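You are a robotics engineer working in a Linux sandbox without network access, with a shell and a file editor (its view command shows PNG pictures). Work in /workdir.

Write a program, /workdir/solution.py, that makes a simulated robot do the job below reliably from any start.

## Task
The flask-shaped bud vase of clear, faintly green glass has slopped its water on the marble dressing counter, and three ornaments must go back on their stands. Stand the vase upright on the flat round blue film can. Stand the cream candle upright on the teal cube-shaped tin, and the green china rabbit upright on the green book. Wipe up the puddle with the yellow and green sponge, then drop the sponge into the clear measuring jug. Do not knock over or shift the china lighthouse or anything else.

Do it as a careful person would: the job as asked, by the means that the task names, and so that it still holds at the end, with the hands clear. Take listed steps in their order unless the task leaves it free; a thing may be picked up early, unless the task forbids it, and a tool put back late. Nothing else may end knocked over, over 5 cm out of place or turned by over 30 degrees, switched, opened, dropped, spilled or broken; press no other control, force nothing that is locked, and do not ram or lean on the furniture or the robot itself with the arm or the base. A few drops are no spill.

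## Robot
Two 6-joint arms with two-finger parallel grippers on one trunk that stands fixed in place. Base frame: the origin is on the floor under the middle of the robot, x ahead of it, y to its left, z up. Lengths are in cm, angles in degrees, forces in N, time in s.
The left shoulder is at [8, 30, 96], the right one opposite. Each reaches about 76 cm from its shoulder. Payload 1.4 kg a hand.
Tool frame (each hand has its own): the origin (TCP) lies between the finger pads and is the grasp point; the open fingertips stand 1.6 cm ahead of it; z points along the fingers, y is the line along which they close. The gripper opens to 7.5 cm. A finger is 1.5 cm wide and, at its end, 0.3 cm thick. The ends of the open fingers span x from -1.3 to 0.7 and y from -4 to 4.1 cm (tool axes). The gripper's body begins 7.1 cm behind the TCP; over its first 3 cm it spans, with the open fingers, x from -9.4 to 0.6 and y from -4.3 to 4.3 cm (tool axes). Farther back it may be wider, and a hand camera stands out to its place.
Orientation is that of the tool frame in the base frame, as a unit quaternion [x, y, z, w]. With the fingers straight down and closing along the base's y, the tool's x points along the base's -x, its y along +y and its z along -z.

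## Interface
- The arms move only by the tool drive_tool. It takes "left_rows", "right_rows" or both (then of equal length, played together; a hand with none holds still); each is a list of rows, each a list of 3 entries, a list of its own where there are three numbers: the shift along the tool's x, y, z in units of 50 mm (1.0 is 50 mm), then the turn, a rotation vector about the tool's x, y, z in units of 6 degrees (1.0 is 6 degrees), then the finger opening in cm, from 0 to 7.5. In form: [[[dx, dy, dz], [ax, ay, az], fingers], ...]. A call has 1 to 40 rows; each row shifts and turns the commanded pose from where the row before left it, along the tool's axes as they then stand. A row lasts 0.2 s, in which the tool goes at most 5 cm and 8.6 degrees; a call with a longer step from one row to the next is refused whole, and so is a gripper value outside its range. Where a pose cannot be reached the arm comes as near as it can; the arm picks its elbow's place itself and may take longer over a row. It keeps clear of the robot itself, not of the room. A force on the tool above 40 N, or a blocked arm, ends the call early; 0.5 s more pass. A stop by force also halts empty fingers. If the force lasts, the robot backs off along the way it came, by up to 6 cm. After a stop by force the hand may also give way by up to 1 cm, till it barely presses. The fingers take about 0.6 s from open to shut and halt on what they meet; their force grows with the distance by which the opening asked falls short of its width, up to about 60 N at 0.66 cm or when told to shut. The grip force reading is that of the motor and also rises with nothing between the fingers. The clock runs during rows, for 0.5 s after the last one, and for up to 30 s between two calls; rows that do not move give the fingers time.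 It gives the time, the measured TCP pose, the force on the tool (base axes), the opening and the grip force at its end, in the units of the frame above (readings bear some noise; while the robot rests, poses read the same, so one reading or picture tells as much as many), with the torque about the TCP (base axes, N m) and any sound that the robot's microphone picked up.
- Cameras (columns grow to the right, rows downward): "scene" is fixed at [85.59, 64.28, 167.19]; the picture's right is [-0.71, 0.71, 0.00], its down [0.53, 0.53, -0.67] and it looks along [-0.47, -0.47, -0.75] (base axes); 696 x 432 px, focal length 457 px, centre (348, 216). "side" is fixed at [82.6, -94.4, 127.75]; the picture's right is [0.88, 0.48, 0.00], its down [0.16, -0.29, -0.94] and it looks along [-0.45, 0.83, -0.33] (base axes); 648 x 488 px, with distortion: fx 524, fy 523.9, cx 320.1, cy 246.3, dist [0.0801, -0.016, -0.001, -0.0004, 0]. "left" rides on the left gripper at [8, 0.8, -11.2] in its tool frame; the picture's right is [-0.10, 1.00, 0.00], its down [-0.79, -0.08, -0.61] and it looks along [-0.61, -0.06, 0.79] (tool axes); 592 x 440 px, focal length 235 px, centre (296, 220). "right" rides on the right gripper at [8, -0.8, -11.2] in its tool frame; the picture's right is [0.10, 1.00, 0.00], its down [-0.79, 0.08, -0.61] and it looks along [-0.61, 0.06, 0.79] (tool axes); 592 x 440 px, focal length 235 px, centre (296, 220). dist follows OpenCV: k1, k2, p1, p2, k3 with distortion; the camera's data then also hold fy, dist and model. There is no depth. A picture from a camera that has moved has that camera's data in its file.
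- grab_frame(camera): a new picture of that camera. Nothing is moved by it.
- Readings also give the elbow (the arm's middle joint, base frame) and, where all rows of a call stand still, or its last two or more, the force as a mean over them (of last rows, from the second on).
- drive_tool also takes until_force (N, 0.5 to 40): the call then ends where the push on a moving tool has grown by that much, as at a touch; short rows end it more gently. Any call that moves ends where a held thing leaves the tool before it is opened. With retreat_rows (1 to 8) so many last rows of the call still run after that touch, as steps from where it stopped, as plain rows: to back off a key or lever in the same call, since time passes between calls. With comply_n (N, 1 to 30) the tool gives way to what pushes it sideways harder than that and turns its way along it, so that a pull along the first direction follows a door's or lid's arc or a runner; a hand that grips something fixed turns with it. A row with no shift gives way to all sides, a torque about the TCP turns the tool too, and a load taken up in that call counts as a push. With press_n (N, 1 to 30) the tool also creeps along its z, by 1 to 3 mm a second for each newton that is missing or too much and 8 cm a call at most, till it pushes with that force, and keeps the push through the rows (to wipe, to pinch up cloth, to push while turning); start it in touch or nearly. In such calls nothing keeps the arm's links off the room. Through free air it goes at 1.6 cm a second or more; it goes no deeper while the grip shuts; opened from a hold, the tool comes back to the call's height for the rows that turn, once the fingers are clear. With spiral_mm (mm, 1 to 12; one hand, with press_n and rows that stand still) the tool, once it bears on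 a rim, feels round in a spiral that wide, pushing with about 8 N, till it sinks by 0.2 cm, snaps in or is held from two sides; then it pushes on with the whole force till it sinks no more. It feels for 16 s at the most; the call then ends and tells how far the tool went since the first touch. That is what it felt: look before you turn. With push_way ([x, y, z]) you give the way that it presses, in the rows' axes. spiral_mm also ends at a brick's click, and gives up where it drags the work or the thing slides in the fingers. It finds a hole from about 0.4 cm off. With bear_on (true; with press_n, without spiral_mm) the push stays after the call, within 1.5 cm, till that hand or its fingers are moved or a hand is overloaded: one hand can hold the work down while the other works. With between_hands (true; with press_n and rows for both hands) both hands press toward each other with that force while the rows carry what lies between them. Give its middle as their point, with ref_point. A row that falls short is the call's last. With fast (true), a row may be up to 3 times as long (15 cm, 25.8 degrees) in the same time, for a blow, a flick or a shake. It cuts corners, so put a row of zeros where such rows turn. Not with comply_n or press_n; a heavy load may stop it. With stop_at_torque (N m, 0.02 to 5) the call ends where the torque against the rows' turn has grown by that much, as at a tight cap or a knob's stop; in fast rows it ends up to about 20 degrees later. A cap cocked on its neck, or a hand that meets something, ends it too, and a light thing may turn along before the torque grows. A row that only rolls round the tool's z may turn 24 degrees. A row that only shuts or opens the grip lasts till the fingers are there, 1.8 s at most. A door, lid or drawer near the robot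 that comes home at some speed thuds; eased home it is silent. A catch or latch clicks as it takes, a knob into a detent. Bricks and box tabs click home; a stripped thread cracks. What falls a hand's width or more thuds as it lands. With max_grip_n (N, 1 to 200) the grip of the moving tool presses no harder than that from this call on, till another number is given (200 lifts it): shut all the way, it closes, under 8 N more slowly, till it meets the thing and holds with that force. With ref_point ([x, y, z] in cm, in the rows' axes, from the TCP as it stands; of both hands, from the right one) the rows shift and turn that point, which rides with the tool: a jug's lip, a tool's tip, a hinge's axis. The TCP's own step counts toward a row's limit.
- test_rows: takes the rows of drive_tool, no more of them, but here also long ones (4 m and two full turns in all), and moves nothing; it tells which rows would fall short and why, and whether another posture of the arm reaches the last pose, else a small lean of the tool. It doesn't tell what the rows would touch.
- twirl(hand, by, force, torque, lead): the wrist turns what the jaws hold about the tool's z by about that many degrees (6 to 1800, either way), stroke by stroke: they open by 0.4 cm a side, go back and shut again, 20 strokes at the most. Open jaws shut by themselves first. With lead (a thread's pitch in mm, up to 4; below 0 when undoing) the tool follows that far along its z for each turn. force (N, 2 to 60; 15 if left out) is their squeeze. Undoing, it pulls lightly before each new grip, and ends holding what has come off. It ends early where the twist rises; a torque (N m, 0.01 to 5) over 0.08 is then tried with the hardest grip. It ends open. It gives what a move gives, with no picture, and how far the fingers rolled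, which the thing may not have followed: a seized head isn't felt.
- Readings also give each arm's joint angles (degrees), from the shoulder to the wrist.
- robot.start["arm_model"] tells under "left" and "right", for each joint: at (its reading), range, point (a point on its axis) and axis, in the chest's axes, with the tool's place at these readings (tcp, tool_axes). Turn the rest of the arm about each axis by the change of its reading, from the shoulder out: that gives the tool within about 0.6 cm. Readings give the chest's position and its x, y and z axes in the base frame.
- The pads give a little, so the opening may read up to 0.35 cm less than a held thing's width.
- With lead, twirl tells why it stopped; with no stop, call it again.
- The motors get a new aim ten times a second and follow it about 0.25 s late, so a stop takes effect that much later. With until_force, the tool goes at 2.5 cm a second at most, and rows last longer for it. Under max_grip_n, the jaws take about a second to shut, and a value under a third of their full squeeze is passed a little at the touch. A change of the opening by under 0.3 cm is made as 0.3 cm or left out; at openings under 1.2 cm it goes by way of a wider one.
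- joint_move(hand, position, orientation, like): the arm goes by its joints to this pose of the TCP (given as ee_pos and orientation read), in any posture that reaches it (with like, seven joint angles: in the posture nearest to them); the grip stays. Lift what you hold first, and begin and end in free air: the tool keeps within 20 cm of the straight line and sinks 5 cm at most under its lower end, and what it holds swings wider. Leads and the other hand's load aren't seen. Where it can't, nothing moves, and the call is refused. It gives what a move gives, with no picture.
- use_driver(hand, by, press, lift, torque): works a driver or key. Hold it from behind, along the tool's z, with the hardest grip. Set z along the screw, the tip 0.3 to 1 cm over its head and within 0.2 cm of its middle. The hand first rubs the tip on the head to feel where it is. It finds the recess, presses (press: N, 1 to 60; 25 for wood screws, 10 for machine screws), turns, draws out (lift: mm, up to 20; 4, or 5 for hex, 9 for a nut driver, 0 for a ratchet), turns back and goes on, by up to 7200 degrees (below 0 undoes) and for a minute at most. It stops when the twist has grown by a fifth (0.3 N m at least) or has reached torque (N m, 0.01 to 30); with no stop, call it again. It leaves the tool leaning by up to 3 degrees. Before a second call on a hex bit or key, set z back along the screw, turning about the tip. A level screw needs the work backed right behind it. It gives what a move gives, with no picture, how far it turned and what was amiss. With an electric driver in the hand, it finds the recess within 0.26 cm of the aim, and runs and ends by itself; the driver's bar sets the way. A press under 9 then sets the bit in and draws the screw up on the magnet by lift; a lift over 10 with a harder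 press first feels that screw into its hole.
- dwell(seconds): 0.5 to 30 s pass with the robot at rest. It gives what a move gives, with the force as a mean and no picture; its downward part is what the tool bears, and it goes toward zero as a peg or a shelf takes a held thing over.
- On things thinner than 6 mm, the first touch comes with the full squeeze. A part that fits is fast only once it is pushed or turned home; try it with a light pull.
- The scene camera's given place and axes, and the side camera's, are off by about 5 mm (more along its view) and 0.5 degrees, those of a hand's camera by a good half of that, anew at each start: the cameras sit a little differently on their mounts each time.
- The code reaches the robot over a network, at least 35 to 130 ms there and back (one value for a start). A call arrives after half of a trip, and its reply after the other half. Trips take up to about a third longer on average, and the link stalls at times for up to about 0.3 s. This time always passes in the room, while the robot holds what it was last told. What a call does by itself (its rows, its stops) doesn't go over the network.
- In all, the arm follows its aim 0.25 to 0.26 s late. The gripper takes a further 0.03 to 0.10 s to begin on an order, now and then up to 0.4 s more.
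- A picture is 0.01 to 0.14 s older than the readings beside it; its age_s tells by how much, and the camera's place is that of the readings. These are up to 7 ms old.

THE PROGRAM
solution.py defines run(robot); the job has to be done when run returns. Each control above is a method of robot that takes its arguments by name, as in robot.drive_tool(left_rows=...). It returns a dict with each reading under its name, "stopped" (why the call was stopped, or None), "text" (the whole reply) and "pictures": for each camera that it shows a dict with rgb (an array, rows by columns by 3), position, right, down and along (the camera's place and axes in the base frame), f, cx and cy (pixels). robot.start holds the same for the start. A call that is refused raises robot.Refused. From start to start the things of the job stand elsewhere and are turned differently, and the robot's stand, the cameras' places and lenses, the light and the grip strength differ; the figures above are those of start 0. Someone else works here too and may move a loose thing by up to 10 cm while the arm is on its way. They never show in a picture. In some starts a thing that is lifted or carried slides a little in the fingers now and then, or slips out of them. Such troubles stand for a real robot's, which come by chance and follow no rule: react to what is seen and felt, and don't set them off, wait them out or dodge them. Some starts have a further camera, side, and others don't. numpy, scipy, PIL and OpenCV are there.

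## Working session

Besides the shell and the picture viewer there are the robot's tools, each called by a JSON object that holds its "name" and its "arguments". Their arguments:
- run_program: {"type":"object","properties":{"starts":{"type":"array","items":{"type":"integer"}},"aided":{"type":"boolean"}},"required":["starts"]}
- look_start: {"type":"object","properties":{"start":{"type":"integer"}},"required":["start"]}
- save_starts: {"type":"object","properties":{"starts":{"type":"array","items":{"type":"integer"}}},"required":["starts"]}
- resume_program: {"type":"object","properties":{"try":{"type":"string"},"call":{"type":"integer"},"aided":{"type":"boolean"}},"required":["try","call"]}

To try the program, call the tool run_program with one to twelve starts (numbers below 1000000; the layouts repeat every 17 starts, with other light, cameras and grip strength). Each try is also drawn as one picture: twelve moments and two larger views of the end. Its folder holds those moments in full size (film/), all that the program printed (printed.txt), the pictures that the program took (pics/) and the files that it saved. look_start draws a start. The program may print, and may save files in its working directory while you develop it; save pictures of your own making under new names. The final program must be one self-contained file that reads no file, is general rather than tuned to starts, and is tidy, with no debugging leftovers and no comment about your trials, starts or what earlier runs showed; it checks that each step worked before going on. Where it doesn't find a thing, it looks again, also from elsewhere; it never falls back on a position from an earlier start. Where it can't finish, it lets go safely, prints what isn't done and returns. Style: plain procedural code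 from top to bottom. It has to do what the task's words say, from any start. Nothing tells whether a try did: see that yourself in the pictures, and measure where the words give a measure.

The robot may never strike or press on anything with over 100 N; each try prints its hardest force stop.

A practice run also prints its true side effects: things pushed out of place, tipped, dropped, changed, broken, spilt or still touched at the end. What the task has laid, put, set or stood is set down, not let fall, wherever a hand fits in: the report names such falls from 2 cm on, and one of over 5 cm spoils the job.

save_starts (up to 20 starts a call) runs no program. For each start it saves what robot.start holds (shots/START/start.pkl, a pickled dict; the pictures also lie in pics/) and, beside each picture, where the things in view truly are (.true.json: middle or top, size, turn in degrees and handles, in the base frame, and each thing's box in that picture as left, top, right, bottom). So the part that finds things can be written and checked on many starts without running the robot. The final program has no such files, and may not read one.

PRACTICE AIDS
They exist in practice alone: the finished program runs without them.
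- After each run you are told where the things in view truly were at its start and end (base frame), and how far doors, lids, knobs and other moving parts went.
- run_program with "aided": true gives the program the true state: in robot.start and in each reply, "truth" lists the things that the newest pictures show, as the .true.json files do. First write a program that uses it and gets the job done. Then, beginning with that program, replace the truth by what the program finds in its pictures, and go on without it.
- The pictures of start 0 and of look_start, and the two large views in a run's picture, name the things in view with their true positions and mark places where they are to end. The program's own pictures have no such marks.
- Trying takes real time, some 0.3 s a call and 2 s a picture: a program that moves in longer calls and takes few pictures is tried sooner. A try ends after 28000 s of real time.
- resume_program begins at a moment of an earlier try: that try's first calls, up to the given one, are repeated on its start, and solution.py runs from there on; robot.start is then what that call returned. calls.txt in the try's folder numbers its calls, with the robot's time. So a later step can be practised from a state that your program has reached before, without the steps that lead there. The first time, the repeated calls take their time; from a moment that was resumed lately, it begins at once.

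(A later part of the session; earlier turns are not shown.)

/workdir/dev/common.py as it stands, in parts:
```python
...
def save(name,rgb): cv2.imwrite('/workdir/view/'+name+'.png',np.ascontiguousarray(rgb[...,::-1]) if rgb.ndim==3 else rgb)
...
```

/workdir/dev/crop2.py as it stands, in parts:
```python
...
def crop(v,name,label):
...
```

```bash
cd /workdir && sed -n 520,1040p solution.py
```

```text
            step = make_pose(change[slot][:3], change[slot][3:])
            if name in SHAPES or name == 'counter':
                place = place_of(name) + step[:3, 3]
                belief[name] = step @ belief[name]
                belief[name][:3, 3] = place
            else:
                belief[name] = belief[name] @ step
    for view in views:
        aim(view)


def refine(views, names, moved):
    """Fit cameras and things to the outlines: an iterated Kalman step. moved is the change so far."""
    prior = np.linalg.inv(memory['cover'])
    for reach in (1.5, 1.2, .9, .6, .45, .35):
        normal, pull = prior.copy(), -prior @ moved
        for view, shown in zip(views, names):
            for name in shown:
                points, normals, offsets, scale = edge_offsets(view, name, reach)
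                if len(points) < 5:
                    continue
                ahead = project(view, points[:, None] + .01 * np.eye(3)) - project(view, points)[:, None]
                slope = np.einsum('nij,nj->ni', ahead, normals) / .01
                axes, pivot = view['pivot'][:3, :3], view['pivot'][:3, 3]
                rows = np.zeros((len(points), len(moved)))
                rows[:, SLOT[name]] = np.c_[slope, np.cross(points - place_of(name), slope)]
                rows[:, SLOT[view['camera']]] = -np.c_[slope @ axes, np.cross(points - pivot, slope) @ axes]
                noise = np.hypot(.5, .06 * scale)
                weight = 1 / (1 + (offsets / np.maximum(reach * scale / 2.5, noise)) ** 2)
                weight *= min(.5, (8 if name == 'counter' else 20) / len(points)) / noise ** 2
                normal += rows.T @ (rows * weight[:, None])
                pull += rows.T @ (offsets * weight)
        change = np.linalg.solve(normal, pull)
        nudge(change, views)
        moved = moved + change
    memory['cover'] = np.linalg.inv(normal)


def carried(name):
    return any(thing == name for thing, _ in holding.values())


def fit_at(view, name):
    """The thing's score within a little of where it is believed to be, and how much of it shows."""
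    shifts = grid(*[[-.6, -.3, 0, .3, .6]] * 2, [0])
    score, shown = match(view, name, belief[name], shifts, open_mask(view, hiding(view, name, belief[name])))
    k = np.argmax(score)
    return score[k] / max(shown[k], .05), shown[k]


def settle(views):
    """Bring the beliefs into line with the views, by the things that are where they should be."""
    moved = np.zeros(len(memory['cover']))
    for view in views:
        if view['camera'] in SIDE:
            moved[SLOT[view['camera']]] = register(view)
    nudge(moved, views)
    names = [['counter'] + [name for name in known_things() if name not in ('jug', 'lighthouse')
                            and not carried(name) and fit_at(view, name)[0] > .15] for view in views]
    refine(views, names, moved)


def adopt(name, pose, spread=1.0):
    """Believe anew that the thing stands in this pose."""
    belief[name] = pose
    memory['sights'][name] = {}
    doubt(name, (spread, spread, .03), (.1, .1, 8 if name in PERIOD else .1), afresh=True)


def find_mount(hand, pictures):
    """Find the hand camera's true seat from where its own open fingers show."""
    view = make_view(hand, pictures[-1])
    view['eye'] = view['seat']
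    light = np.mean([p['rgb'].mean(2) / np.percentile(p['rgb'], 90) for p in pictures], 0).astype(np.float32)
    shifts = grid(*[np.arange(-.9, .91, .075)] * 3)
    score = -.02 * (shifts ** 2).sum(1)
    for side in (1, -1):
        corners = (FINGER_EDGE + [0, reading[hand + '_width'] / 2, 0]) * [1, side, 1]
        for a, b, count in zip(corners, corners[1:], (10, 3, 3, 2, 6, 4, 4)):
            along = project(view, b) - project(view, a)
            outward = side * along[::-1] * [1, -1] / np.linalg.norm(along)
            pixels = project(view, np.linspace(a, b, 2 * count + 1)[1::2] - shifts[:, None])
            score += (sample(light, pixels + outward) - sample(light, pixels - outward)).sum(1) / 64
    mount[hand] = shifts[np.argmax(score)]


def find_counter(views):
    """Find the counter's front edge."""
    belief['counter'] = search('counter', views, make_pose([40, 0, COUNTER_Z]), (16, 0))[0]
    doubt('counter', (1, .01, .02), (.02, .02, 1), afresh=True)


def find(names, views, least):
    """Search afresh for these things, and believe in those that score at least so much."""
    for name in names:
        pose, score, _ = search_counter(name, views)
        belief.pop(name, None)
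        if score > least:
            adopt(name, pose)


def find_missing(views):
    find([name for name in SHAPES if name not in belief], views, .25)


def find_all(views):
    """Find the things: the plainest in the scene camera first, then all in all views together."""
    find(('book', 'can', 'tin', 'sponge', 'vase'), [view for view in views if view['camera'] == 'scene'], .35)
    settle(views)
    find(SHAPES, views, .3)
    settle(views)
    find_missing(views)


# ---------------------------------------------------------------- keeping track

def grab(cameras):
    """New views from those of the cameras that there are."""
    views = []
    for camera in cameras:
        if camera in robot.start['pictures']:
            views.append(make_view(camera, robot.grab_frame(camera=camera)['pictures'][camera]))
    return views


def evidence(views, name):
    """The thing's score where it is believed to be, over all views, and how much of it shows."""
    scores, shown = np.array([fit_at(view, name) for view in views]).T
    return scores @ shown / max(shown.sum(), .5), shown.sum()


def area_of(view, name):
    return silhouette(view, [apply(belief[name], part) for part in SHAPES[name]], 2) > 0


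def remember(views):
    """Keep for each thing the newest picture of each fixed camera in which the arms leave it free."""
    for name in known_things():
        for view in views:
            area = area_of(view, name)
            free = view['camera'] not in SIDE and view['robot'][area].sum() < .05 * area.sum()
            if free and evidence(views, name)[0] > .4:
                memory['sights'][name][view['camera']] = view['colour']


def unchanged(views, name):
    """Whether the fixed cameras show the thing's place just as they did while it stood there."""
    likeness = []
    for view in views:
        if view['camera'] in memory['sights'][name]:
            area = area_of(view, name)
            shown = area & (open_mask(view, hiding(view, name, belief[name])) > 0)
            if shown.sum() > .3 * area.sum():
                then, now = memory['sights'][name][view['camera']][shown], view['colour'][shown]
                then, now = (((colour - colour.mean(0)) * [3, 3, 1]).ravel() for colour in (then, now))
                likeness.append(np.corrcoef(then, now)[0, 1])
    return min(likeness, default=0) > .88


def follow(views, name):
    """Find a thing again that is no longer where it was. True if it has been moved."""
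    score, shown = evidence(views, name)
    if shown < .5 and name not in memory['lost']:
        return False
    memory['usual'][name] = max(score, memory['usual'].get(name, .6))
    if score > .7 * memory['usual'][name]:
        memory['lost'].discard(name)
        return False
    if score > 0 and name not in memory['lost'] and unchanged(views, name):
        return False
    areas = [([*place_of(name)[:2], COUNTER_Z], 12)]
    areas += [(top_of(stand), GIRTH[stand]) for stand in STAND_OF.values() if stand in belief and name in LOOSE
              and np.linalg.norm((place_of(stand) - place_of(name))[:2]) < 16]
    pose, best, _ = max((search(name, views, make_pose(middle), (reach, reach)) for middle, reach in areas),
                        key=lambda found: found[1])
    if best < .5 and score < .25:
        far_pose, far_best, _ = search_counter(name, views)
        if far_best > max(best + .15, .42):
            pose, best = far_pose, far_best
    moved = best > max(.3, score + .12 + .15 / max(shown, .5))
    if moved:
        adopt(name, pose)
    if moved or score > .2:
        memory['lost'].discard(name)
    elif score < .05 and shown > .8:
        memory['lost'].add(name)
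    return moved


def check_facing(views, name):
    """From near by, try again which way the thing faces."""
    (_, score, _), (pose, best, _) = (search(name, views, belief[name], (.6, .6), .3, np.radians(turns))
                                      for turns in ([-15, 0, 15], range(30, 331, 15)))
    if best > score + .04:
        adopt(name, pose, .3)


def track_held(hand, views):
    """See how the thing now sits in the hand: it may have slid or swung between the pads."""
    name, seat = holding[hand]
    tool = true_pose(hand)
    belief[name] = tool @ seat
    doubt(name, .15, .5, afresh=True)
    x, y, z = tool[:3, :3].T
    swing = 2.5 if name == 'sponge' or evidence(views, name)[0] < .45 else .6
    slips = np.array([np.r_[.3 * x, 0, 0, 0], np.r_[.3 * z, 0, 0, 0], np.r_[.4 * UP, 0, 0, 0],
                      np.radians(swing) * np.r_[np.cross(y, place_of(name) - tool[:3, 3]), y]])
    memory['cover'][SLOT[name], SLOT[name]] += slips.T @ slips
    refine(views, [[name]] * len(views), np.zeros(len(memory['cover'])))
    holding[hand] = name, np.linalg.inv(true_pose(hand)) @ belief[name]


def look(*cameras):
    """Take pictures and bring the beliefs up to date."""
    views = grab(cameras)
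    for name in known_things():
        doubt(name, (.06, .06, 0), 0)
    settle(views)
    if len(views) > 1 and any([follow(views, name) for name in known_things() if not carried(name)]):
        settle(views)
    for hand in holding:
        track_held(hand, views)
    remember(views)
    return views


def look_round(*hands):
    return look(*hands, 'scene', 'side')


# ---------------------------------------------------------------- the puddle

CELL = .25


def counter_cells():
    """The front part of the counter as an array of points."""
    ahead, along = np.arange(.8, 25, CELL), np.arange(-35, 45, CELL)
    return apply(belief['counter'], grid(ahead, along, [0])).reshape(len(ahead), len(along), 3)


def wetness(views, cells, scale):
    """For each cell, how wet it looks: 1 is as much darker and bluer as water is than the dry marble
    within about scale cm."""
    total, weight = np.zeros(cells.shape[:2]), np.zeros(cells.shape[:2])
    for view in views:
        pixels = project(view, cells)
        red, blue, light = sample(view['colour'], pixels).transpose(2, 0, 1)
        seen = sample(open_mask(view, known_things()) * view['exposed'], pixels) > .9
        seen &= depth_of(view, cells) > 3
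        seen &= (np.hypot(red, blue) < .12) & (light > -.6)
        seen = cv2.erode(seen.astype(np.uint8), np.ones((5, 5), np.uint8)).astype(np.float32)
        signs = cv2.GaussianBlur(np.dstack([(blue - red) / .02, -light / .06]), (0, 0), 1)
        dry = seen
        for _ in range(4):
            excess = signs - (cv2.GaussianBlur(signs * dry[..., None], (0, 0), scale / CELL)
                              / (cv2.GaussianBlur(dry, (0, 0), scale / CELL)[..., None] + 1e-6))
            wet, in_shade = excess.min(2), excess.max(2) > 3
            dry = seen * np.clip(1.3 - 3 * wet, .01, 1) * ~in_shade
        steepness = (view['eye'][2, 3] - COUNTER_Z) / np.linalg.norm(cells - view['eye'][:3, 3], axis=2)
        total += np.clip(wet, -.3, 1.2) * seen * ~in_shade * steepness ** 2
        weight += seen * steepness ** 2
    for name in known_things():
        if place_of(name)[2] < COUNTER_Z + 1:
            total *= np.linalg.norm(cells - place_of(name), axis=2) > GIRTH[name] + min(2.5, HEIGHT[name] / 2)
    return total / (weight + 1e-6), weight > 0


def patches(mask):
    """The mask without its specks and thin lines."""
    return cv2.morphologyEx(mask.astype(np.uint8), cv2.MORPH_OPEN, np.ones((3, 3), np.uint8)) > 0


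def widened(mask, by):
    return cv2.distanceTransform((~mask).astype(np.uint8), cv2.DIST_L2, 3) * CELL < by


def find_puddle(views):
    """The puddle as a mask of cells, or None: unlike shadows, it is the same compact patch in all looks."""
    cells = counter_cells()
    wet, _ = wetness(views, cells, 4.5)
    memory['wet'].append(wet)
    core, round_about = (cv2.blur(np.mean(memory['wet'], 0), (size, size), borderType=cv2.BORDER_CONSTANT)
                         for size in (23, 55))
    middle = np.unravel_index(np.argmax(core - round_about), core.shape)
    mask = patches(wet > .55 * core[middle]) & (np.linalg.norm(cells - cells[middle], axis=2) < 8)
    _, labels = cv2.connectedComponents(widened(mask, .6).astype(np.uint8))
    mask &= labels == labels[middle]
    return mask if core[middle] > .35 and mask.any() else None


def water_left(views, puddle):
    """What is still wet in and round the puddle, and the share of the puddle that shows."""
    wet, seen = wetness(views, counter_cells(), 2.5)
    mask = patches(wet > .5) & widened(puddle, 4)
    return mask, seen[puddle].mean()

# ---------------------------------------------------------------- reach and room

UPPER_ARM, FOREARM = 26.4, 25.22
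# What a thing takes up, as upright prisms: half length, half width, corner radius, height.
BULK = {
    'book': [(6.25, 9, 0, 2.5)],
    'can': [(0, 0, 6.6, 1.9)],
    'tin': [(4, 4, .5, 8)],
    'sponge': [(4.5, 3, 0, 3.2)],
    'rabbit': [(0, 0, 3.5, 7.5), (0, 0, 2, 10.1)],
    'vase': [(0, 0, 3.4, 5), (0, 0, 2.2, 13)],
    'candle': [(0, 0, 2.6, 10.6)],
    'lighthouse': [(0, 0, 3, 1.5), (0, 0, 2.2, 12.7)],
    'jug': [(0, 0, 6, 14.5)],
}
JUG_HANDLE = (0, 0, 10.2, 12.5)     # it is hard to see, so it is taken to be on any side
# The clutter at the back of the counter: how far behind the front edge it begins, how high it is.
CLUTTER = [(28, 7), (34, 22)]
# The hand as balls (x, y, z, radius) in the tool frame; a finger's y counts from its inner face.
FINGER_BALLS = np.array([[-.1, .1, 1, .7], [-.6, 0, -.4, 1.1], [-1.2, 0, -2.3, 1.6],
                         [-.8, .9, -4.8, 1.6], [-3.6, .9, -5, 1.6], [-6, .9, -6.8, 1.6]])
BODY_BALLS = np.vstack([grid([-7.6, -4.3, -1], [-2.8, 0, 2.8], [-8.6], [2]),
                        [[-4.4, 0, -12.5, 3.2], [-4.4, 0, -17, 3.2], [-10.5, 0, -17, 4], [-4.4, 0, -23, 4.5],
                         [3, 0, -12.5, 1.5], [8.3, 0, -11.8, 2.4]]])
IMPOSSIBLE = 100


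def joint_room(hand, poses):
    """How many degrees the joints have to spare at these poses; below zero is out of reach."""
    poses = poses @ np.linalg.inv(belief[hand])
    x, z = poses[..., :3, 0], poses[..., :3, 2]
    wrist = poses[..., :3, 3] - 16.61 * z - 4.43 * x - [6, 30 * SIDE[hand], 96]
    radius = np.hypot(wrist[..., 0], wrist[..., 1])
    out = wrist * [1, 1, 0] / radius[..., None]
    pitch = np.arctan2((z * out).sum(-1), z[..., 2]) % (2 * np.pi)
    swing = np.arcsin((z * np.cross(UP, out)).sum(-1))
    level = out * np.cos(pitch)[..., None] - UP * np.sin(pitch)[..., None]
    roll = np.arctan2((np.cross(level, x) * z).sum(-1), (level * x).sum(-1))
    ahead, above = radius - 2 - 7.41 * np.sin(pitch), wrist[..., 2] - 7.41 * np.cos(pitch)
    stretch = (ahead ** 2 + above ** 2 - UPPER_ARM ** 2 - FOREARM ** 2) / (2 * UPPER_ARM * FOREARM)
    elbow = np.arccos(np.clip(stretch, -1, 1))
    shoulder = np.arctan2(ahead, above) - np.arctan2(FOREARM * np.sin(elbow), UPPER_ARM + FOREARM * np.cos(elbow))
    flex = pitch - shoulder - elbow - np.radians(13.75)
    elbow, flex, swing, roll = np.abs(np.degrees([elbow, flex, swing, roll]))
    return np.min([elbow / 2 - 9 - 100 * np.maximum(stretch - 1, 0), 150 - elbow,
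                   88 - flex, 70 - swing, 116 - roll, 3 * (radius - 8)], 0)


def outside(a, b):
    """The signed distance from a corner, given the signed distances from its two faces."""
    return np.hypot(np.maximum(a, 0), np.maximum(b, 0)) + np.minimum(np.maximum(a, b), 0)


def gap_to(name, points, prisms=None):
    x, y, z = np.moveaxis(apply(np.linalg.inv(belief[name]), points), -1, 0)
    return np.min([outside(outside(abs(x) - length, abs(y) - width) - radius, abs(z - top / 2) - top / 2)
                   for length, width, radius, top in prisms or BULK[name]], 0)


def hand_balls(opening):
    finger = FINGER_BALLS + [0, opening / 2, 0, 0]
    return np.vstack([finger, finger * [1, -1, 1, 1], BODY_BALLS])


def loaded_balls(hand):
    """The hand as it is now, with points on what it holds."""
    balls = hand_balls(reading[hand + '_width'])
    if hand not in holding:
        return balls
    name, seat = holding[hand]
    points = np.vstack(SHAPES[name])
    points = apply(seat, points[::len(points) // 30 | 1])
    return np.vstack([balls, np.c_[points, np.zeros(len(points))]])


def clearance(poses, balls, leave_out=()):
    """At each pose, the least gap between the balls and what stands about."""
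    points = np.einsum('...ij,kj->...ki', poses[..., :3, :3], balls[:, :3]) + poses[..., None, :3, 3]
    back, height, radius = points[..., 0] - place_of('counter')[0], points[..., 2] - COUNTER_Z, balls[:, 3]
    gaps = [outside(start - back, height - top) - radius for start, top in CLUTTER]
    gaps += [gap_to(name, points) - radius for name in known_things()
             if name not in leave_out and not carried(name)]
    gaps.append(2.5 * (outside(-back, height) - radius))
    if 'jug' in belief:
        gaps.append(np.maximum(gap_to('jug', points, [JUG_HANDLE]) - radius, .6))
    return np.min(gaps, 0).min(-1)


def strain(room):
    return (np.clip(15 - room, 0, 60) / 6) ** 2


def price(hand, poses, balls, leave_out=()):
    """What speaks against each pose: little room in the joints, or little room round the hand."""
    gap, room = clearance(poses, balls, leave_out), joint_room(hand, poses)
    return np.maximum(3.5 - gap, 0) ** 2 / 2 + strain(room) + IMPOSSIBLE * ((gap < .2) | (room < 3))


def bent_ways(hand, start, goal, bends):
    """Ways from start to goal, each bent at two stops: by share, rise, pull, swerve and lean."""
    knots = np.concatenate([np.zeros_like(bends[:, :1]), bends, np.zeros_like(bends[:, :1])], 1)
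    knots[:, -1, 0] = 1
    blend = np.maximum(0, 1 - np.abs(np.linspace(0, 3, 25)[:, None] - np.arange(4)))
    share, rise, pull, swerve, lean = np.moveaxis(blend @ knots, -1, 0)[..., None]
    places = start[:3, 3] + share * (goal[:3, 3] - start[:3, 3])
    out = (places - [6, 30 * SIDE[hand], 0]) * [1, 1, 0]
    out /= np.linalg.norm(out, axis=-1, keepdims=True)
    across = np.cross(UP, out)
    turns = (Rotation.from_rotvec((-np.radians(lean) * across).reshape(-1, 3)) * Rotation.from_matrix(start[:3, :3])
             * Rotation.from_rotvec((share * turn_between(start, goal)).reshape(-1, 3)))
    ways = np.tile(np.eye(4), (*places.shape[:2], 1, 1))
    ways[..., :3, :3] = turns.as_matrix().reshape(*places.shape, 3)
    ways[..., :3, 3] = places + rise * UP - pull * out + swerve * across
    return ways


def find_way(hand, goal):
    """A short way with room to spare, or None. What is held stays upright, low and over the counter."""
    balls, leaning = loaded_balls(hand), 3 if hand in holding else 12
    draw = np.random.default_rng(len(reading['text']))
    best = np.array([[.25, 0, 0, 0, 0], [.75, 0, 0, 0, 0]])
    for spread, share in [(1, 1)] * 3 + [(.8, .3), (.4, .3)] * 4 + [(.15, .5)] * 2:
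        changes = draw.standard_normal((50, 2, 5)) * (draw.random((50, 2, 5)) < share)
        bends = best + spread * changes * [.2, 7, 7, 4, leaning]
        bends[0] = best
        bends[..., 0] = np.clip(bends[..., 0], 0, 1)
        bends[..., 4] = np.clip(bends[..., 4], -3 * leaning, 3 * leaning)
        ways = bent_ways(hand, true_pose(hand), goal, bends)
        prices = price(hand, ways, balls)
        if hand in holding:
            foot = (ways @ holding[hand][1])[..., :3, 3] - place_of('counter')
            prices += .2 * np.abs(foot[..., 2] - 2.2) + np.clip(5 - foot[..., 0], 0, 6) ** 2 / 4
        steps = np.linalg.norm(np.diff(ways[..., :3, 3], axis=1), axis=-1)
        total = ((prices[:, 1:] + 1) * (steps + .3)).sum(1) + .1 * np.abs(bends[..., 4]).sum(1)
        k = np.argmin(total)
        best = bends[k]
    return ways[k, 2::2] if prices[k, 4:].max() < IMPOSSIBLE else None


# ---------------------------------------------------------------- moving

def put_at(name, spot):
    """Expect the thing, turned as it is, to stand upright on the spot; a look has to confirm it."""
    axes = belief[name][:3, :3]
    adopt(name, make_pose(spot, UP * np.arctan2(axes[1, 0], axes[0, 0])), .5)
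    memory['lost'].add(name)


def send(rows, **options):
    """Play rows for one or both hands. False if they were cut short."""
    before = {hand: read_pose(hand) for hand in rows}
    count = max(map(len, rows.values()))
    for some in rows.values():
        some += [[[0, 0, 0], [0, 0, 0], some[-1][2]]] * (count - len(some))
    for first in range(0, count, 40):
        try:
            reading.update(robot.drive_tool(**{hand + '_rows': some[first:first + 40]
                                               for hand, some in rows.items()}, **options))
        except robot.Refused as refusal:
            reading.update(stopped=str(refusal), text='')
        stopped, short = reading['stopped'] or '', 'out of reach' in reading['text']
        if stopped or short:
            break
    for hand, pose in before.items():
        way = np.linalg.norm(read_pose(hand)[:3, 3] - pose[:3, 3])
        way += np.degrees(np.linalg.norm(turn_between(pose, read_pose(hand)))) / 3
        doubt_hand(hand, way + 30 * short)
        if hand in holding:
            name, seat = holding[hand]
            belief[name] = true_pose(hand) @ seat
            if 'left the tool' in stopped or reading[hand + '_width'] < 1.5:
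                del holding[hand]
                halfway = (pose @ belief[hand] @ seat + belief[name])[:2, 3] / 2
                put_at(name, [*halfway, COUNTER_Z])
    return not (stopped or short)


def rows_along(hand, way, pace):
    rows, last = [], read_pose(hand)
    for goal in way:
        for pose in between(last, goal @ np.linalg.inv(belief[hand]), pace, min(8, 3 * pace)):
            shift = last[:3, :3].T @ (pose[:3, 3] - last[:3, 3])
            turn = np.degrees(turn_between(last, pose))
            rows.append([(shift / 5).tolist(), (turn / 6).tolist(), memory['opening'][hand]])
            last = pose
    return rows


def drive(hand, way, pace, **options):
    """Take the hand through the poses, by at most pace cm a row."""
    return send({hand: rows_along(hand, way, pace)}, **options)


def miss(hand, goal):
    """How far the hand is from the goal, in cm, with 6 degrees counted as one."""
    pose = true_pose(hand)
    return max(np.linalg.norm(goal[:3, 3] - pose[:3, 3]), np.degrees(np.linalg.norm(turn_between(pose, goal))) / 6)


def move(hand, goal, pace=1.5, within=.3):
    """Go straight to the goal and make up for what the soft joints lag; False if held up."""
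    if joint_room(hand, goal) < -1:
        return False
    added = 0
    for attempt in range(6):
        added += miss(hand, goal) * (attempt > 0)
        if miss(hand, goal) < within or added > 4:
            break
        if not drive(hand, [goal], pace):
            return False
    return miss(hand, goal) < within + .8


def line_up(hand, goal):
    """Come to the goal along the fingers. With the joints' slack so taken up, the hand goes on straight."""
    for _ in range(4):
        off = apply(np.linalg.inv(goal), true_pose(hand)[:3, 3])
        if (np.abs(off) < [.7, .25, .6]).all():
            break
        if not drive(hand, [backed(goal, 2.5), goal], 1.5):
            return False
    return miss(hand, goal) < 1.3
```

```bash
cd /workdir && sed -n 1040,1526p solution.py
```

```text
def rise(hand, by):
    """Lift the hand, and draw it in as far as its reach asks."""
    pose = true_pose(hand)
    inward = ([6, 30 * SIDE[hand], 0] - pose[:3, 3]) * [1, 1, 0]
    goals = np.array([shifted(pose, by * UP + share * inward) for share in np.arange(0, .1, .02)])
    move(hand, goals[np.argmax(np.minimum(joint_room(hand, goals), 3))], 1, within=1.5)


def travel(hand, goal):
    """Go round whatever is in the way to the goal; False if there is no way or it was held up."""
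    if miss(hand, goal) > 2:
        way = find_way(hand, goal)
        if way is None or not drive(hand, way, 2 if hand in holding else 3.5):
            return False
    return move(hand, goal, within=.8)


def set_fingers(hand, opening, **options):
    memory['opening'][hand] = opening
    send({hand: [[[0, 0, 0], [0, 0, 0], opening]] * 3}, **options)


def backed(pose, distance):
    return pose @ make_pose([0, 0, -distance])

# ---------------------------------------------------------------- looking about

def home_pose(hand):
    return tool_pose([26, 32 * SIDE[hand], 106], -10 * SIDE[hand], 22) @ belief[hand]


def viewing_pose(hand, y):
    """A pose high before the counter's edge, at y or as near as the hand gets, for its camera to look."""
    y = SIDE[hand] * max(y * SIDE[hand], 6)
    return tool_pose([max(place_of('counter')[0] - 8, 24), y, 111], (y - 30 * SIDE[hand]) * 1.2, 30) @ belief[hand]


def go_home(hand):
    for _ in range(3):
        if travel(hand, home_pose(hand)):
            break
        rise(hand, 3)


def survey():
    """Raise both hands, look at the counter and find everything."""
    send({hand: rows_along(hand, [shifted(read_pose(hand), [-2, 0, 9]), home_pose(hand)], 3) for hand in SIDE})
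    find_counter(grab(['scene']))
    send({hand: rows_along(hand, [viewing_pose(hand, 23 * SIDE[hand])], 3) for hand in SIDE})
    views = []
    for hand in SIDE:
        picture = robot.grab_frame(camera=hand)['pictures'][hand]
        find_mount(hand, [robot.start['pictures'][hand], picture])
        views.append(make_view(hand, picture))
    send({hand: rows_along(hand, [home_pose(hand)], 3) for hand in SIDE})
    views += grab(['scene', 'side'])
    find_all(views)
    remember(views)
    memory['puddle'] = find_puddle(views)


def unseen(names):
    return [name for name in names if name not in belief or name in memory['lost']]


def locate(*names):
    """Make sure of where these things are, if need be by looking again from other places."""
    for left, right in ((30, -30), (10, -45), (45, -10), (20, -20)):
        if not unseen(names):
            break
        travel('left', viewing_pose('left', left))
        travel('right', viewing_pose('right', right))
        find_missing(look_round(*SIDE))
        for hand in SIDE:
            go_home(hand)
    return not unseen(names)


# ---------------------------------------------------------------- taking a thing

# Per thing: height of the grasp, least and greatest width in the grip, squeeze in N, and how
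# far the hand stands back from the grasp while its fingers are still clear of the thing.
HOLD = {'vase': (9, 2.4, 4.6, 25, 7.5), 'candle': (6.5, 4.4, 5.7, 25, 7.5),
        'rabbit': (3, 3.9, 5.9, 25, 9), 'sponge': (2.5, 2.5, 6.2, 10, 3.8)}
PAD_OFFSET = .5     # the pads' middle lies this far from the TCP, to the tool's -x
PALM = 6.3          # a held thing may reach this far back between the fingers


def grasps_of(name):
    """The ways to hold the thing, as tool poses in its own frame, and a price for each."""
    headings = {'rabbit': grid([0, 180], [-24, -12, 0, 12, 24]).sum(1), 'sponge': [0, 180]}
    options = grid(headings.get(name, np.arange(0, 360, 10)), np.arange(0, 71, 7),
                   [0, -8, 8, -16, 16] if name in headings else [0])
    poses, prices = [], []
    for heading, tilt, lean in options:
        pose = tool_pose(UP * HOLD[name][0], heading, tilt) @ make_pose([PAD_OFFSET, 0, 0], [np.radians(lean), 0, 0])
        shallow = max(0, -PALM - apply(np.linalg.inv(pose), np.vstack(SHAPES[name]))[:, 2].min())
        askew = abs((heading + 90) % 180 - 90) if name in headings else 0
        slant = tilt / 12 if name == 'sponge' else (tilt - 30) / 22
        poses.append(backed(pose, shallow))
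        prices.append(2 * shallow + (lean / 9) ** 2 + (askew / 20) ** 2 + slant ** 2)
    return np.array(poses), np.array(prices)


def setting_poses(pose, spot):
    """The poses in which a thing may stand on the spot, and a price for turning it so far."""
    spins = np.arange(-90, 91, 10)
    yaw = np.arctan2(pose[1, 0], pose[0, 0])
    return np.array([make_pose(spot, UP * (yaw + np.radians(spin))) for spin in spins]), (spins / 70) ** 2


def price_at(hand, name, poses):
    """The price of the hand at these poses round the thing, backed off from it, and lifting it."""
    distance = HOLD[name][4]
    stages = [poses, backed(poses, distance / 2), backed(poses, distance + 3), shifted(poses, 4 * UP)]
    return np.max([price(hand, stage, hand_balls(OPEN), [name]) for stage in stages], 0)


def choose_grasp(name, pose, spot, sweep=()):
    """The least price for taking the thing from the pose to the spot, with its hand and grasp.

    The hand should also be able to shift it from the spot by each step of the sweep.
    """
    grasps, own_prices = grasps_of(name)
    goals, spin_prices = setting_poses(pose, spot)
    best = (np.inf, None, None)
    for hand in SIDE:
        prices = own_prices + price_at(hand, name, pose @ grasps)
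        able = np.flatnonzero(prices < IMPOSSIBLE)
        if len(able):
            ends = goals @ grasps[able, None]
            strains = [strain(joint_room(hand, shifted(ends, step))) / 2 for step in sweep]
            prices = prices[able] + (price_at(hand, name, ends) + sum(strains) + spin_prices).min(1)
            if prices.min() < best[0]:
                best = (prices.min(), hand, grasps[able[prices.argmin()]])
    return best


def close_in(hand, name, grasp):
    """Bring the open fingers round the thing, looking on the way; False if it moves or is lost."""
    planned, distance = belief[name].copy(), HOLD[name][4]
    if not travel(hand, backed(planned @ grasp, distance + 3)):
        return False
    for k, stop in enumerate((distance, distance, distance / 2, 0, 0)):
        doubt(name, (.3, .3, 0), (0, 0, 3 if name in PERIOD else 0))
        if k == 0 or evidence(look(hand), name)[0] < .35:
            views = look_round(hand)
        if k == 0 and name == 'rabbit':
            check_facing(views, name)
        swung = np.degrees(np.linalg.norm(turn_between(planned, belief[name])))
        if name in memory['lost'] or np.linalg.norm(place_of(name) - planned[:3, 3]) > 2 or swung > 20:
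            return False
        goal = backed(belief[name] @ grasp, stop)
        off = apply(np.linalg.inv(goal), true_pose(hand)[:3, 3])
        if stop < distance and abs(off[1]) > .6 and not move(hand, backed(goal, -off[2])):
            return False
        if not (move if stop < distance else line_up)(hand, goal):
            return False
    return True


def take(hand, name, grasp):
    """Grip the thing and lift it a little; False if that fails, or if it slides and is put back."""
    height, narrowest, widest, squeeze, _ = HOLD[name]
    if not close_in(hand, name, grasp):
        return False
    set_fingers(hand, 0, max_grip_n=squeeze)
    if not narrowest < reading[hand + '_width'] < widest:
        return False
    seat = np.linalg.inv(true_pose(hand)) @ belief[name]
    seat[1, 3] -= apply(seat, UP * height)[1]
    holding[hand], level = (name, seat), place_of(name)[2]
    rise(hand, 3.5)
    if hand in holding:
        look_round(hand)
        if np.linalg.norm((holding[hand][1] - seat)[:3, 3]) > 1.8:
            let_go(hand, level)
    return hand in holding


def withdraw(hand, name):
    """Open the fingers and draw them back from the thing."""
    if memory['opening'][hand] < OPEN:
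        set_fingers(hand, OPEN)
    if name in belief and gap_to(name, true_pose(hand)[:3, 3]) < 4:
        rear = apply(np.linalg.inv(true_pose(hand)) @ belief[name], np.vstack(SHAPES[name]))[:, 2].min()
        drive(hand, [backed(true_pose(hand), np.clip(4.5 - rear, 2, HOLD[name][4] + 3))], 1.5)


# ---------------------------------------------------------------- setting it down

def holding_pose(hand, pose):
    """The hand's pose that puts the held thing in this pose."""
    return pose @ np.linalg.inv(holding[hand][1])


def bring_over(hand, where):
    """Carry the held thing to just over the spot that where() gives, which may move meanwhile."""
    name = holding[hand][0]
    for _ in range(5):
        goals, spin_prices = setting_poses(belief[name], where())
        goal = goals[np.argmin(price_at(hand, name, holding_pose(hand, goals)) + spin_prices)]
        for height in (3, 1.5):
            pose = holding_pose(hand, shifted(goal, height * UP))
            arrived = travel(hand, pose) if height > 2 else move(hand, pose, 1, within=.5)
            if hand not in holding:
                return False
            look_round(hand)
            if not arrived or np.linalg.norm(where() - goal[:3, 3]) > 1.5:
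                break
            goal[:3, 3] = where()
        else:
            if np.linalg.norm((where() - place_of(name))[:2]) > .8:
                move(hand, shifted(true_pose(hand), (where() - place_of(name)) * [1, 1, 0]), 1, within=.5)
            return hand in holding
    return False


def lower(hand, level):
    """Lower the held thing till the surface at this level bears it and the hand hardly sinks."""
    name, stalled = holding[hand][0], 0
    for _ in range(25):
        gap = place_of(name)[2] - level
        step = np.clip(gap, .6, 1.2)
        drive(hand, [shifted(true_pose(hand), -step * UP)], .6)
        new_gap = place_of(name)[2] - level
        stalled = stalled + step if gap - new_gap < step / 4 else 0
        if hand not in holding or new_gap < -.4 or stalled > (.5 if new_gap < .25 else 3):
            break


def let_go(hand, level):
    """Set the held thing down where it is, draw back and look at it; False if it fell."""
    name = holding[hand][0]
    lower(hand, level)
    held = hand in holding
    if held:
        drive(hand, [shifted(true_pose(hand), .5 * UP)], .5)
        holding.pop(hand, None)
        put_at(name, [*place_of(name)[:2], level])
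    withdraw(hand, name)
    look_round(hand)
    return held


def free_places(name):
    """Places on the front of the counter, and the room there from other things and the puddle."""
    spots = grid(np.arange(6, 20, 2) + place_of('counter')[0], np.arange(-44, 45, 2), [COUNTER_Z])
    room = [gap_to(other, spots + UP) for other in known_things() if other != name]
    if memory['puddle'] is not None:
        room.append(np.linalg.norm(spots[:, None] - counter_cells()[memory['puddle']], axis=2).min(1) + 2)
    return spots, np.min(room, 0)


def put_aside(hand):
    """Set the held thing down on the nearest free part of the counter."""
    name = holding[hand][0]
    spots, room = free_places(name)
    spot = spots[np.argmin(np.linalg.norm(spots - place_of(name), axis=1) + 5 * np.maximum(8 - room, 0))]
    bring_over(hand, lambda: spot)
    if hand in holding:
        let_go(hand, COUNTER_Z)


# ---------------------------------------------------------------- the ornaments

def is_on_stand(name):
    stand = STAND_OF[name]
    return not unseen([name]) and stand in belief and np.linalg.norm(place_of(name) - top_of(stand)) < 2.2


def relay_spot(name, goal):
    """A free spot where one hand can leave the thing for the other, and the price of both ways."""
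    spots, room = free_places(name)
    merit = np.minimum(room, 9) - .15 * np.abs(spots[:, 1]) - .1 * spots[:, 0]
    best = (np.inf, None)
    for _ in range(6):
        spot = spots[merit.argmax()]
        there = shifted(belief[name], spot - place_of(name))
        cost = (choose_grasp(name, belief[name], spot)[0] + choose_grasp(name, there, goal)[0]
                + 3 * max(0, 6.5 - room[merit.argmax()]))
        if cost < best[0]:
            best = (cost, spot)
        merit[np.linalg.norm(spots - spot, axis=1) < 4.5] = -np.inf
    return best


def stand_up(name):
    """Stand the ornament on its stand, with further tries till it has been set down and seen there."""
    stand, set_down = STAND_OF[name], False
    for _ in range(7):
        if not locate(name, stand) or set_down and is_on_stand(name):
            return
        cost, hand, grasp = choose_grasp(name, belief[name], top_of(stand))
        relay_cost, spot = relay_spot(name, top_of(stand)) if cost > 12 else (np.inf, None)
        relay = relay_cost + 6 < cost
        if relay:
            cost, hand, grasp = choose_grasp(name, belief[name], spot)
        if cost > IMPOSSIBLE:
            return
        if take(hand, name, grasp) and bring_over(hand, lambda: spot if relay else top_of(stand)):
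            set_down = let_go(hand, COUNTER_Z if relay else top_of(stand)[2]) and not relay
        elif hand in holding:
            put_aside(hand)
        withdraw(hand, name)
        go_home(hand)
        look_round(hand)


# ---------------------------------------------------------------- the sponge

def wiping_way(hand, wet):
    """Poses of the sponge that take it to and fro over the wet points, clear of all else."""
    low, high = wet.min(0), wet.max(0)
    middle, half = (low + high) / 2, (high - low) / 2
    lanes = np.linspace(-1, 1, int(half[0] / 1.7) + 1) * max(half[0] - 1.5, 0) * (half[0] >= 1.7)
    stroke = np.linspace(-1, 1, 9) * max(half[1] + .5, 4)
    wanted = np.vstack([grid([x], stroke[::(-1) ** k], [0]) for k, x in enumerate(lanes)])
    shifts = grid(np.arange(-9, 9.1, .75), np.arange(-12, 12.1, .75), [0])
    best = (np.inf, None)
    for goal, spin_price in zip(*setting_poses(belief['sponge'], middle)):
        rim = apply(goal, grid([-4.5, -2, 2, 4.5], [-3, 0, 3], [1])) + shifts[:, None]
        room = np.min([gap_to(other, rim).min(1) for other in known_things() if other != 'sponge'], 0)
        prices = price(hand, holding_pose(hand, shifted(goal, shifts)), hand_balls(4.5))
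        prices += IMPOSSIBLE * ((room < 1.2) | (middle[0] + shifts[:, 0] < place_of('counter')[0] + 4))
        chosen = (np.linalg.norm(wanted[:, None] - shifts, axis=2) + prices / 6).argmin(1)
        under = np.abs((wet[::3, None] - middle - shifts[chosen]) @ goal[:3, :2]) < [3.7, 2.2]
        cost = prices[chosen].max() + spin_price + 60 * (1 - under.all(2).any(1).mean())
        if cost < best[0]:
            best = (cost, shifted(goal, shifts[chosen]))
    return best[1] if best[0] < IMPOSSIBLE else None


def wipe(hand, wet):
    """Rub the held sponge over the wet points and back, lightly pressed down."""
    way = wiping_way(hand, wet)
    if way is None or not travel(hand, holding_pose(hand, shifted(way[0], 3 * UP))):
        return
    look_round(hand)
    way = wiping_way(hand, wet)
    if way is None or not travel(hand, holding_pose(hand, shifted(way[0], 1.5 * UP))):
        return
    lower(hand, COUNTER_Z + .3)
    tool, start = true_pose(hand), place_of('sponge').copy()
    for poses in (way, way[::-1]):
        if hand in holding:
            level = shifted(tool, UP * (true_pose(hand) - tool)[2, 3])
            drive(hand, [shifted(level, (pose[:3, 3] - start) * [1, 1, 0]) for pose in poses], 2,
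                  press_n=3, push_way=(-tool[2, :3]).tolist())
    if hand in holding:
        rise(hand, 4)


def hold_aside(hand, spot, height):
    """Carry the sponge well to the hand's own side of the spot, so that the cameras can see there."""
    steps = grid(np.arange(-2, 5, 2), SIDE[hand] * np.arange(10, 23, 2), [height])
    poses = shifted(true_pose(hand), spot + steps - place_of('sponge'))
    prices = price(hand, poses, loaded_balls(hand)) - np.abs(steps[:, 1]) / 2
    travel(hand, poses[prices.argmin()])


def wipe_dry(hand, puddle):
    """Wipe, hold the sponge aside and look, till no water shows. True once it is dry."""
    wet, middle = puddle, counter_cells()[puddle].mean(0)
    other = 'right' if hand == 'left' else 'left'
    for height in (4, 9, 4, 9):     # the sponge's shadow may pass for water, so it shall not stay put
        wipe(hand, counter_cells()[wet])
        if hand in holding:
            hold_aside(hand, middle, height)
        if hand not in holding:
            return False
        travel(other, viewing_pose(other, middle[1] + 14 * SIDE[other]))
        views = look(other)
        go_home(other)
        left_over, shown = water_left(views + look_round(hand), puddle)
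        if shown > .9:
            if left_over.sum() * CELL ** 2 < .7:
                return True
            wet = left_over
    return False


def dropping_pose(hand):
    """The hand's pose that holds the sponge end down in the mouth of the jug."""
    options = grid(np.arange(-60, 91, 10), np.arange(30, 81, 5))
    poses = np.array([tool_pose([0, 0, 0], *option) for option in options])
    corners = np.array([apply(pose @ holding[hand][1], SHAPES['sponge'][0]) for pose in poses])
    middles = corners.mean(1)
    poses[:, :3, 3] = top_of('jug') + 3 * UP - middles * [1, 1, 0]
    girth = np.linalg.norm((corners - middles[:, None])[..., :2], axis=2).max(1)
    prices = 3 * girth + sum(price(hand, shifted(poses, lift * UP), hand_balls(OPEN)) for lift in (0, 5))
    return poses[prices.argmin()]


def drop_in_jug(hand):
    """Let the held sponge fall into the jug from its mouth."""
    for _ in range(5):
        goal = dropping_pose(hand)
        for lift in (5, 3, 0):
            jug = place_of('jug').copy()
            arrived = travel(hand, shifted(goal, 5 * UP)) if lift == 5 else move(hand, shifted(goal, lift * UP), 1, .5)
            if hand not in holding:
                return
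            views = look_round(hand)
            adopt('jug', search('jug', views, belief['jug'], (1.2, 1.2), .3)[0], .3)
            if not arrived or 'jug' in memory['lost'] or np.linalg.norm(place_of('jug') - jug) > 1.5:
                break
            off = (top_of('jug') - middle_of('sponge')) * [1, 1, 0]
            goal[:2, 3] = (true_pose(hand)[:3, 3] + off)[:2]
        else:
            del holding[hand]
            put_at('sponge', place_of('jug'))
            set_fingers(hand, OPEN)
            rise(hand, 5)
            return


def is_in_jug(views):
    """Whether the sponge's colours show within the jug."""
    inside = apply(belief['jug'], np.vstack([ring(z, r, 12) for z in (2, 4, 6, 8) for r in (1, 2.5, 4)]))
    filled = weight = 0
    for view in views:
        seen = open_mask(view, [name for name in known_things() if name not in ('jug', 'sponge')])
        colour = np.maximum(paint(view, 'sponge'), paint(view, 'vase'))
        filled += sample(colour * seen, project(view, inside[None])).mean()
        weight += sample(seen, project(view, inside[None])).mean()
    return filled / max(weight, .3) > .15


def locate_puddle():
    for left, right in ((23, -23), (8, -30), (30, -5)):
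        travel('left', viewing_pose('left', left))
        travel('right', viewing_pose('right', right))
        puddle = find_puddle(look_round(*SIDE))
        if puddle is not None:
            memory['puddle'] = puddle
            break
    for hand in SIDE:
        go_home(hand)
    return memory['puddle']


def clean_up():
    """Wipe up the puddle and drop the sponge in the jug; whether each was seen to be done."""
    puddle, dry, in_jug = locate_puddle(), False, False
    for _ in range(6):
        if puddle is None or not locate('sponge', 'jug'):
            break
        cost, hand, grasp = choose_grasp('sponge', belief['sponge'], counter_cells()[puddle].mean(0),
                                         grid([-4, 4], [-6, 6], [0]))
        if cost > IMPOSSIBLE:
            break
        if take(hand, 'sponge', grasp):
            dry = dry or wipe_dry(hand, puddle)
        if hand in holding:
            drop_in_jug(hand)
        if hand in holding:
            put_aside(hand)
        if np.linalg.norm(place_of('sponge') - place_of('jug')) > 1:
            withdraw(hand, 'sponge')
            go_home(hand)
            look_round(hand)
            continue
        go_home(hand)
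        sponge = belief.pop('sponge')
        in_jug = is_in_jug(look_round(hand))
        if in_jug:
            break
        belief['sponge'] = sponge
    return dry, in_jug


def run(the_robot):
    begin(the_robot)
    survey()
    locate(*SHAPES)
    for name in 2 * list(STAND_OF):
        if not is_on_stand(name):
            stand_up(name)
    dry, in_jug = clean_up()
    for hand in SIDE:
        go_home(hand)
    look_round(*SIDE)
    undone = [f'the {name} is not seen on the {STAND_OF[name]}' for name in STAND_OF if not is_on_stand(name)]
    undone += ['the counter is not seen dry'] * (not dry) + ['the sponge is not seen in the jug'] * (not in_jug)
    print('Not done: ' + '; '.join(undone) if undone else 'All done.')
```

```bash
cd /workdir && ls runs | tail -30; ls runs/018* 2>/dev/null | head -40
```

```text
016_start230012
016_start260015
016_start270016
016_start310019
016_start320020
016_start350023
016_start420029
016_start480035
017_start100005
017_start110001
017_start160006
017_start170007
017_start260015
017_start270016
017_start290018
017_start320020
018_start74
018_start75
018_start76
018_start77
018_start79
018_start80
018_start81
018_start82
018_start83
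018_start84
018_start85
018_start86
019_start79
020_start79
runs/018_start74:
calls.txt
film
film.png
pics
printed.txt
solution.py

runs/018_start75:
calls.txt
film
film.png
pics
printed.txt
solution.py

runs/018_start76:
calls.txt
film
film.png
pics
printed.txt
solution.py

runs/018_start77:
calls.txt
film
film.png
pics
printed.txt
solution.py

runs/018_start79:
calls.txt
film
film.png
pics
printed.txt
solution.py
```

```bash
cd /workdir && ls runs/018_start74/film; python3 -c "
from PIL import Image
im=Image.open('runs/018_start74/film.png'); print(im.size)
import glob
for f in sorted(glob.glob('runs/018_start74/film/*')): print(f, Image.open(f).size)
"; ls runs/018_start74/pics | tail -8; for d in runs/018_*; do echo $d $(cat $d/printed.txt | tail -1) $(tail -1 $d/calls.txt | cut -c1-60); done
```

```text
00_0s.png
01_22s.png
02_49s.png
03_64s.png
04_93s.png
05_106s.png
06_139s.png
07_150s.png
08_186s.png
09_232s.png
10_264s.png
11_266s.png
(1280, 1000)
runs/018_start74/film/00_0s.png (640, 400)
runs/018_start74/film/01_22s.png (640, 400)
runs/018_start74/film/02_49s.png (640, 400)
runs/018_start74/film/03_64s.png (640, 400)
runs/018_start74/film/04_93s.png (640, 400)
runs/018_start74/film/05_106s.png (640, 400)
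runs/018_start74/film/06_139s.png (640, 400)
runs/018_start74/film/07_150s.png (640, 400)
runs/018_start74/film/08_186s.png (640, 400)
runs/018_start74/film/09_232s.png (640, 400)
runs/018_start74/film/10_264s.png (640, 400)
runs/018_start74/film/11_266s.png (640, 400)
230_left.json
230_left.png
231_right.json
231_right.png
232_scene.json
232_scene.png
233_side.json
233_side.png
runs/018_start74 All done. 213 266.0 s grab_frame
runs/018_start75 All done. 196 247.2 s grab_frame
runs/018_start76 All done. 207 259.1 s grab_frame
runs/018_start77 All done. 200 265.3 s grab_frame
runs/018_start79 Not done: the rabbit is not seen on the book 263 428.4 s grab_frame
runs/018_start80 All done. 258 333.5 s grab_frame
runs/018_start81 All done. 215 282.2 s grab_frame
runs/018_start82 All done. 205 264.5 s grab_frame
runs/018_start83 All done. 206 260.2 s grab_frame
runs/018_start84 All done. 197 253.0 s grab_frame
runs/018_start85 All done. 202 253.0 s grab_frame
runs/018_start86 All done. 211 257.1 s grab_frame
```

View /workdir/runs/018_start74/film.png

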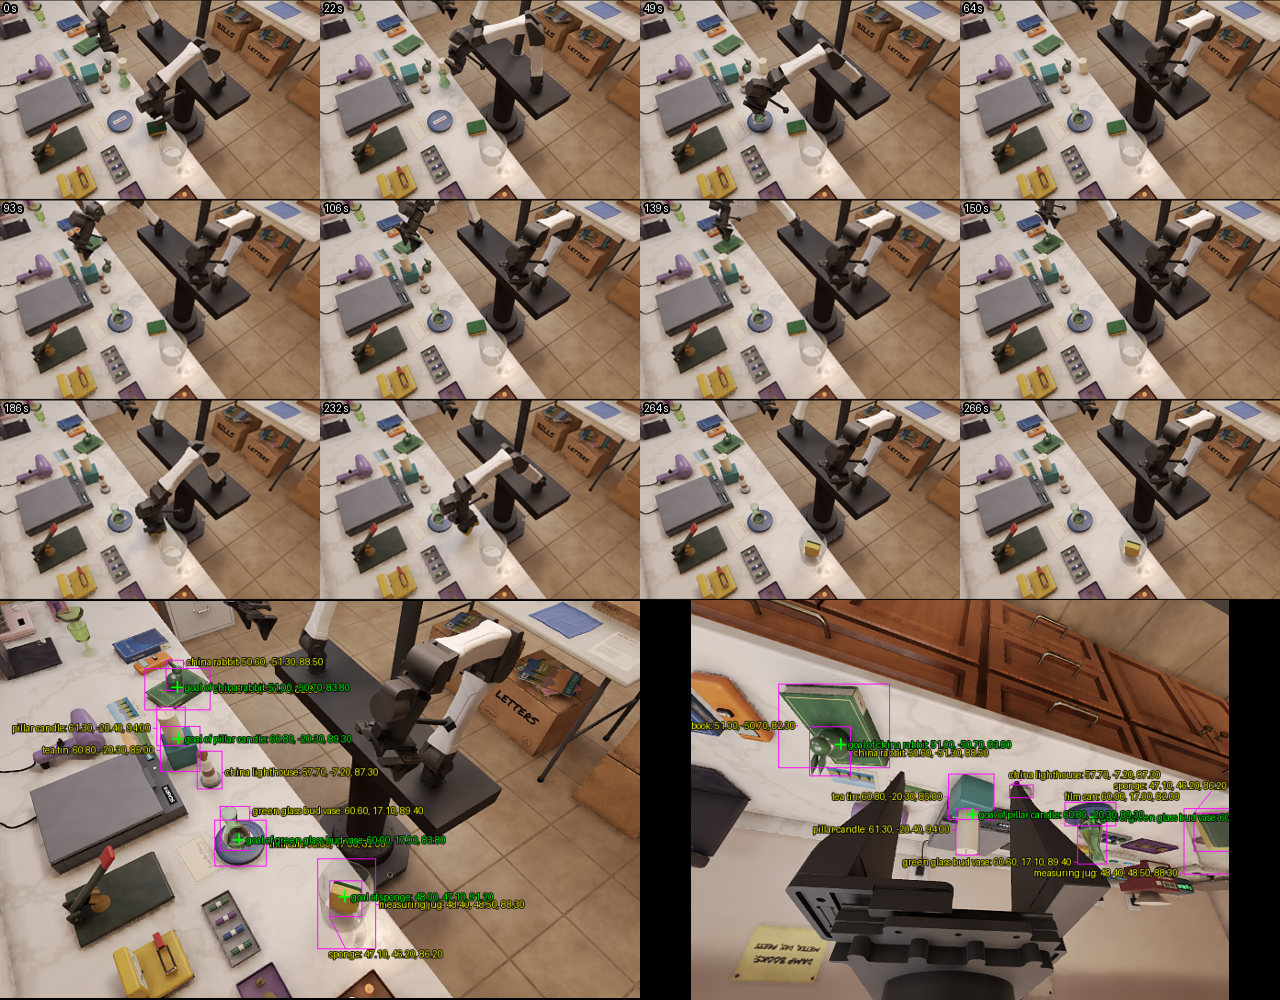

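```bash
cd /workdir && python3 -c "
from PIL import Image, ImageDraw
import glob
ds=sorted(glob.glob('runs/018_*'))
for part in range(2):
  W=Image.new('RGB',(3*520,2*500))
  for i,d in enumerate(ds[6*part:6*part+6]):
    f=sorted(glob.glob(d+'/pics/*_scene.png'))[-1]
    im=Image.open(f).convert('RGB').crop((100,40,500,425)).resize((520,500),Image.LANCZOS)
    ImageDraw.Draw(im).text((4,4),d[-7:],fill=(255,255,0))
    W.paste(im,((i%3)*520,(i//3)*500))
  W.save(f'view/ends{part}.png')
"
```

```text
(no output)
```

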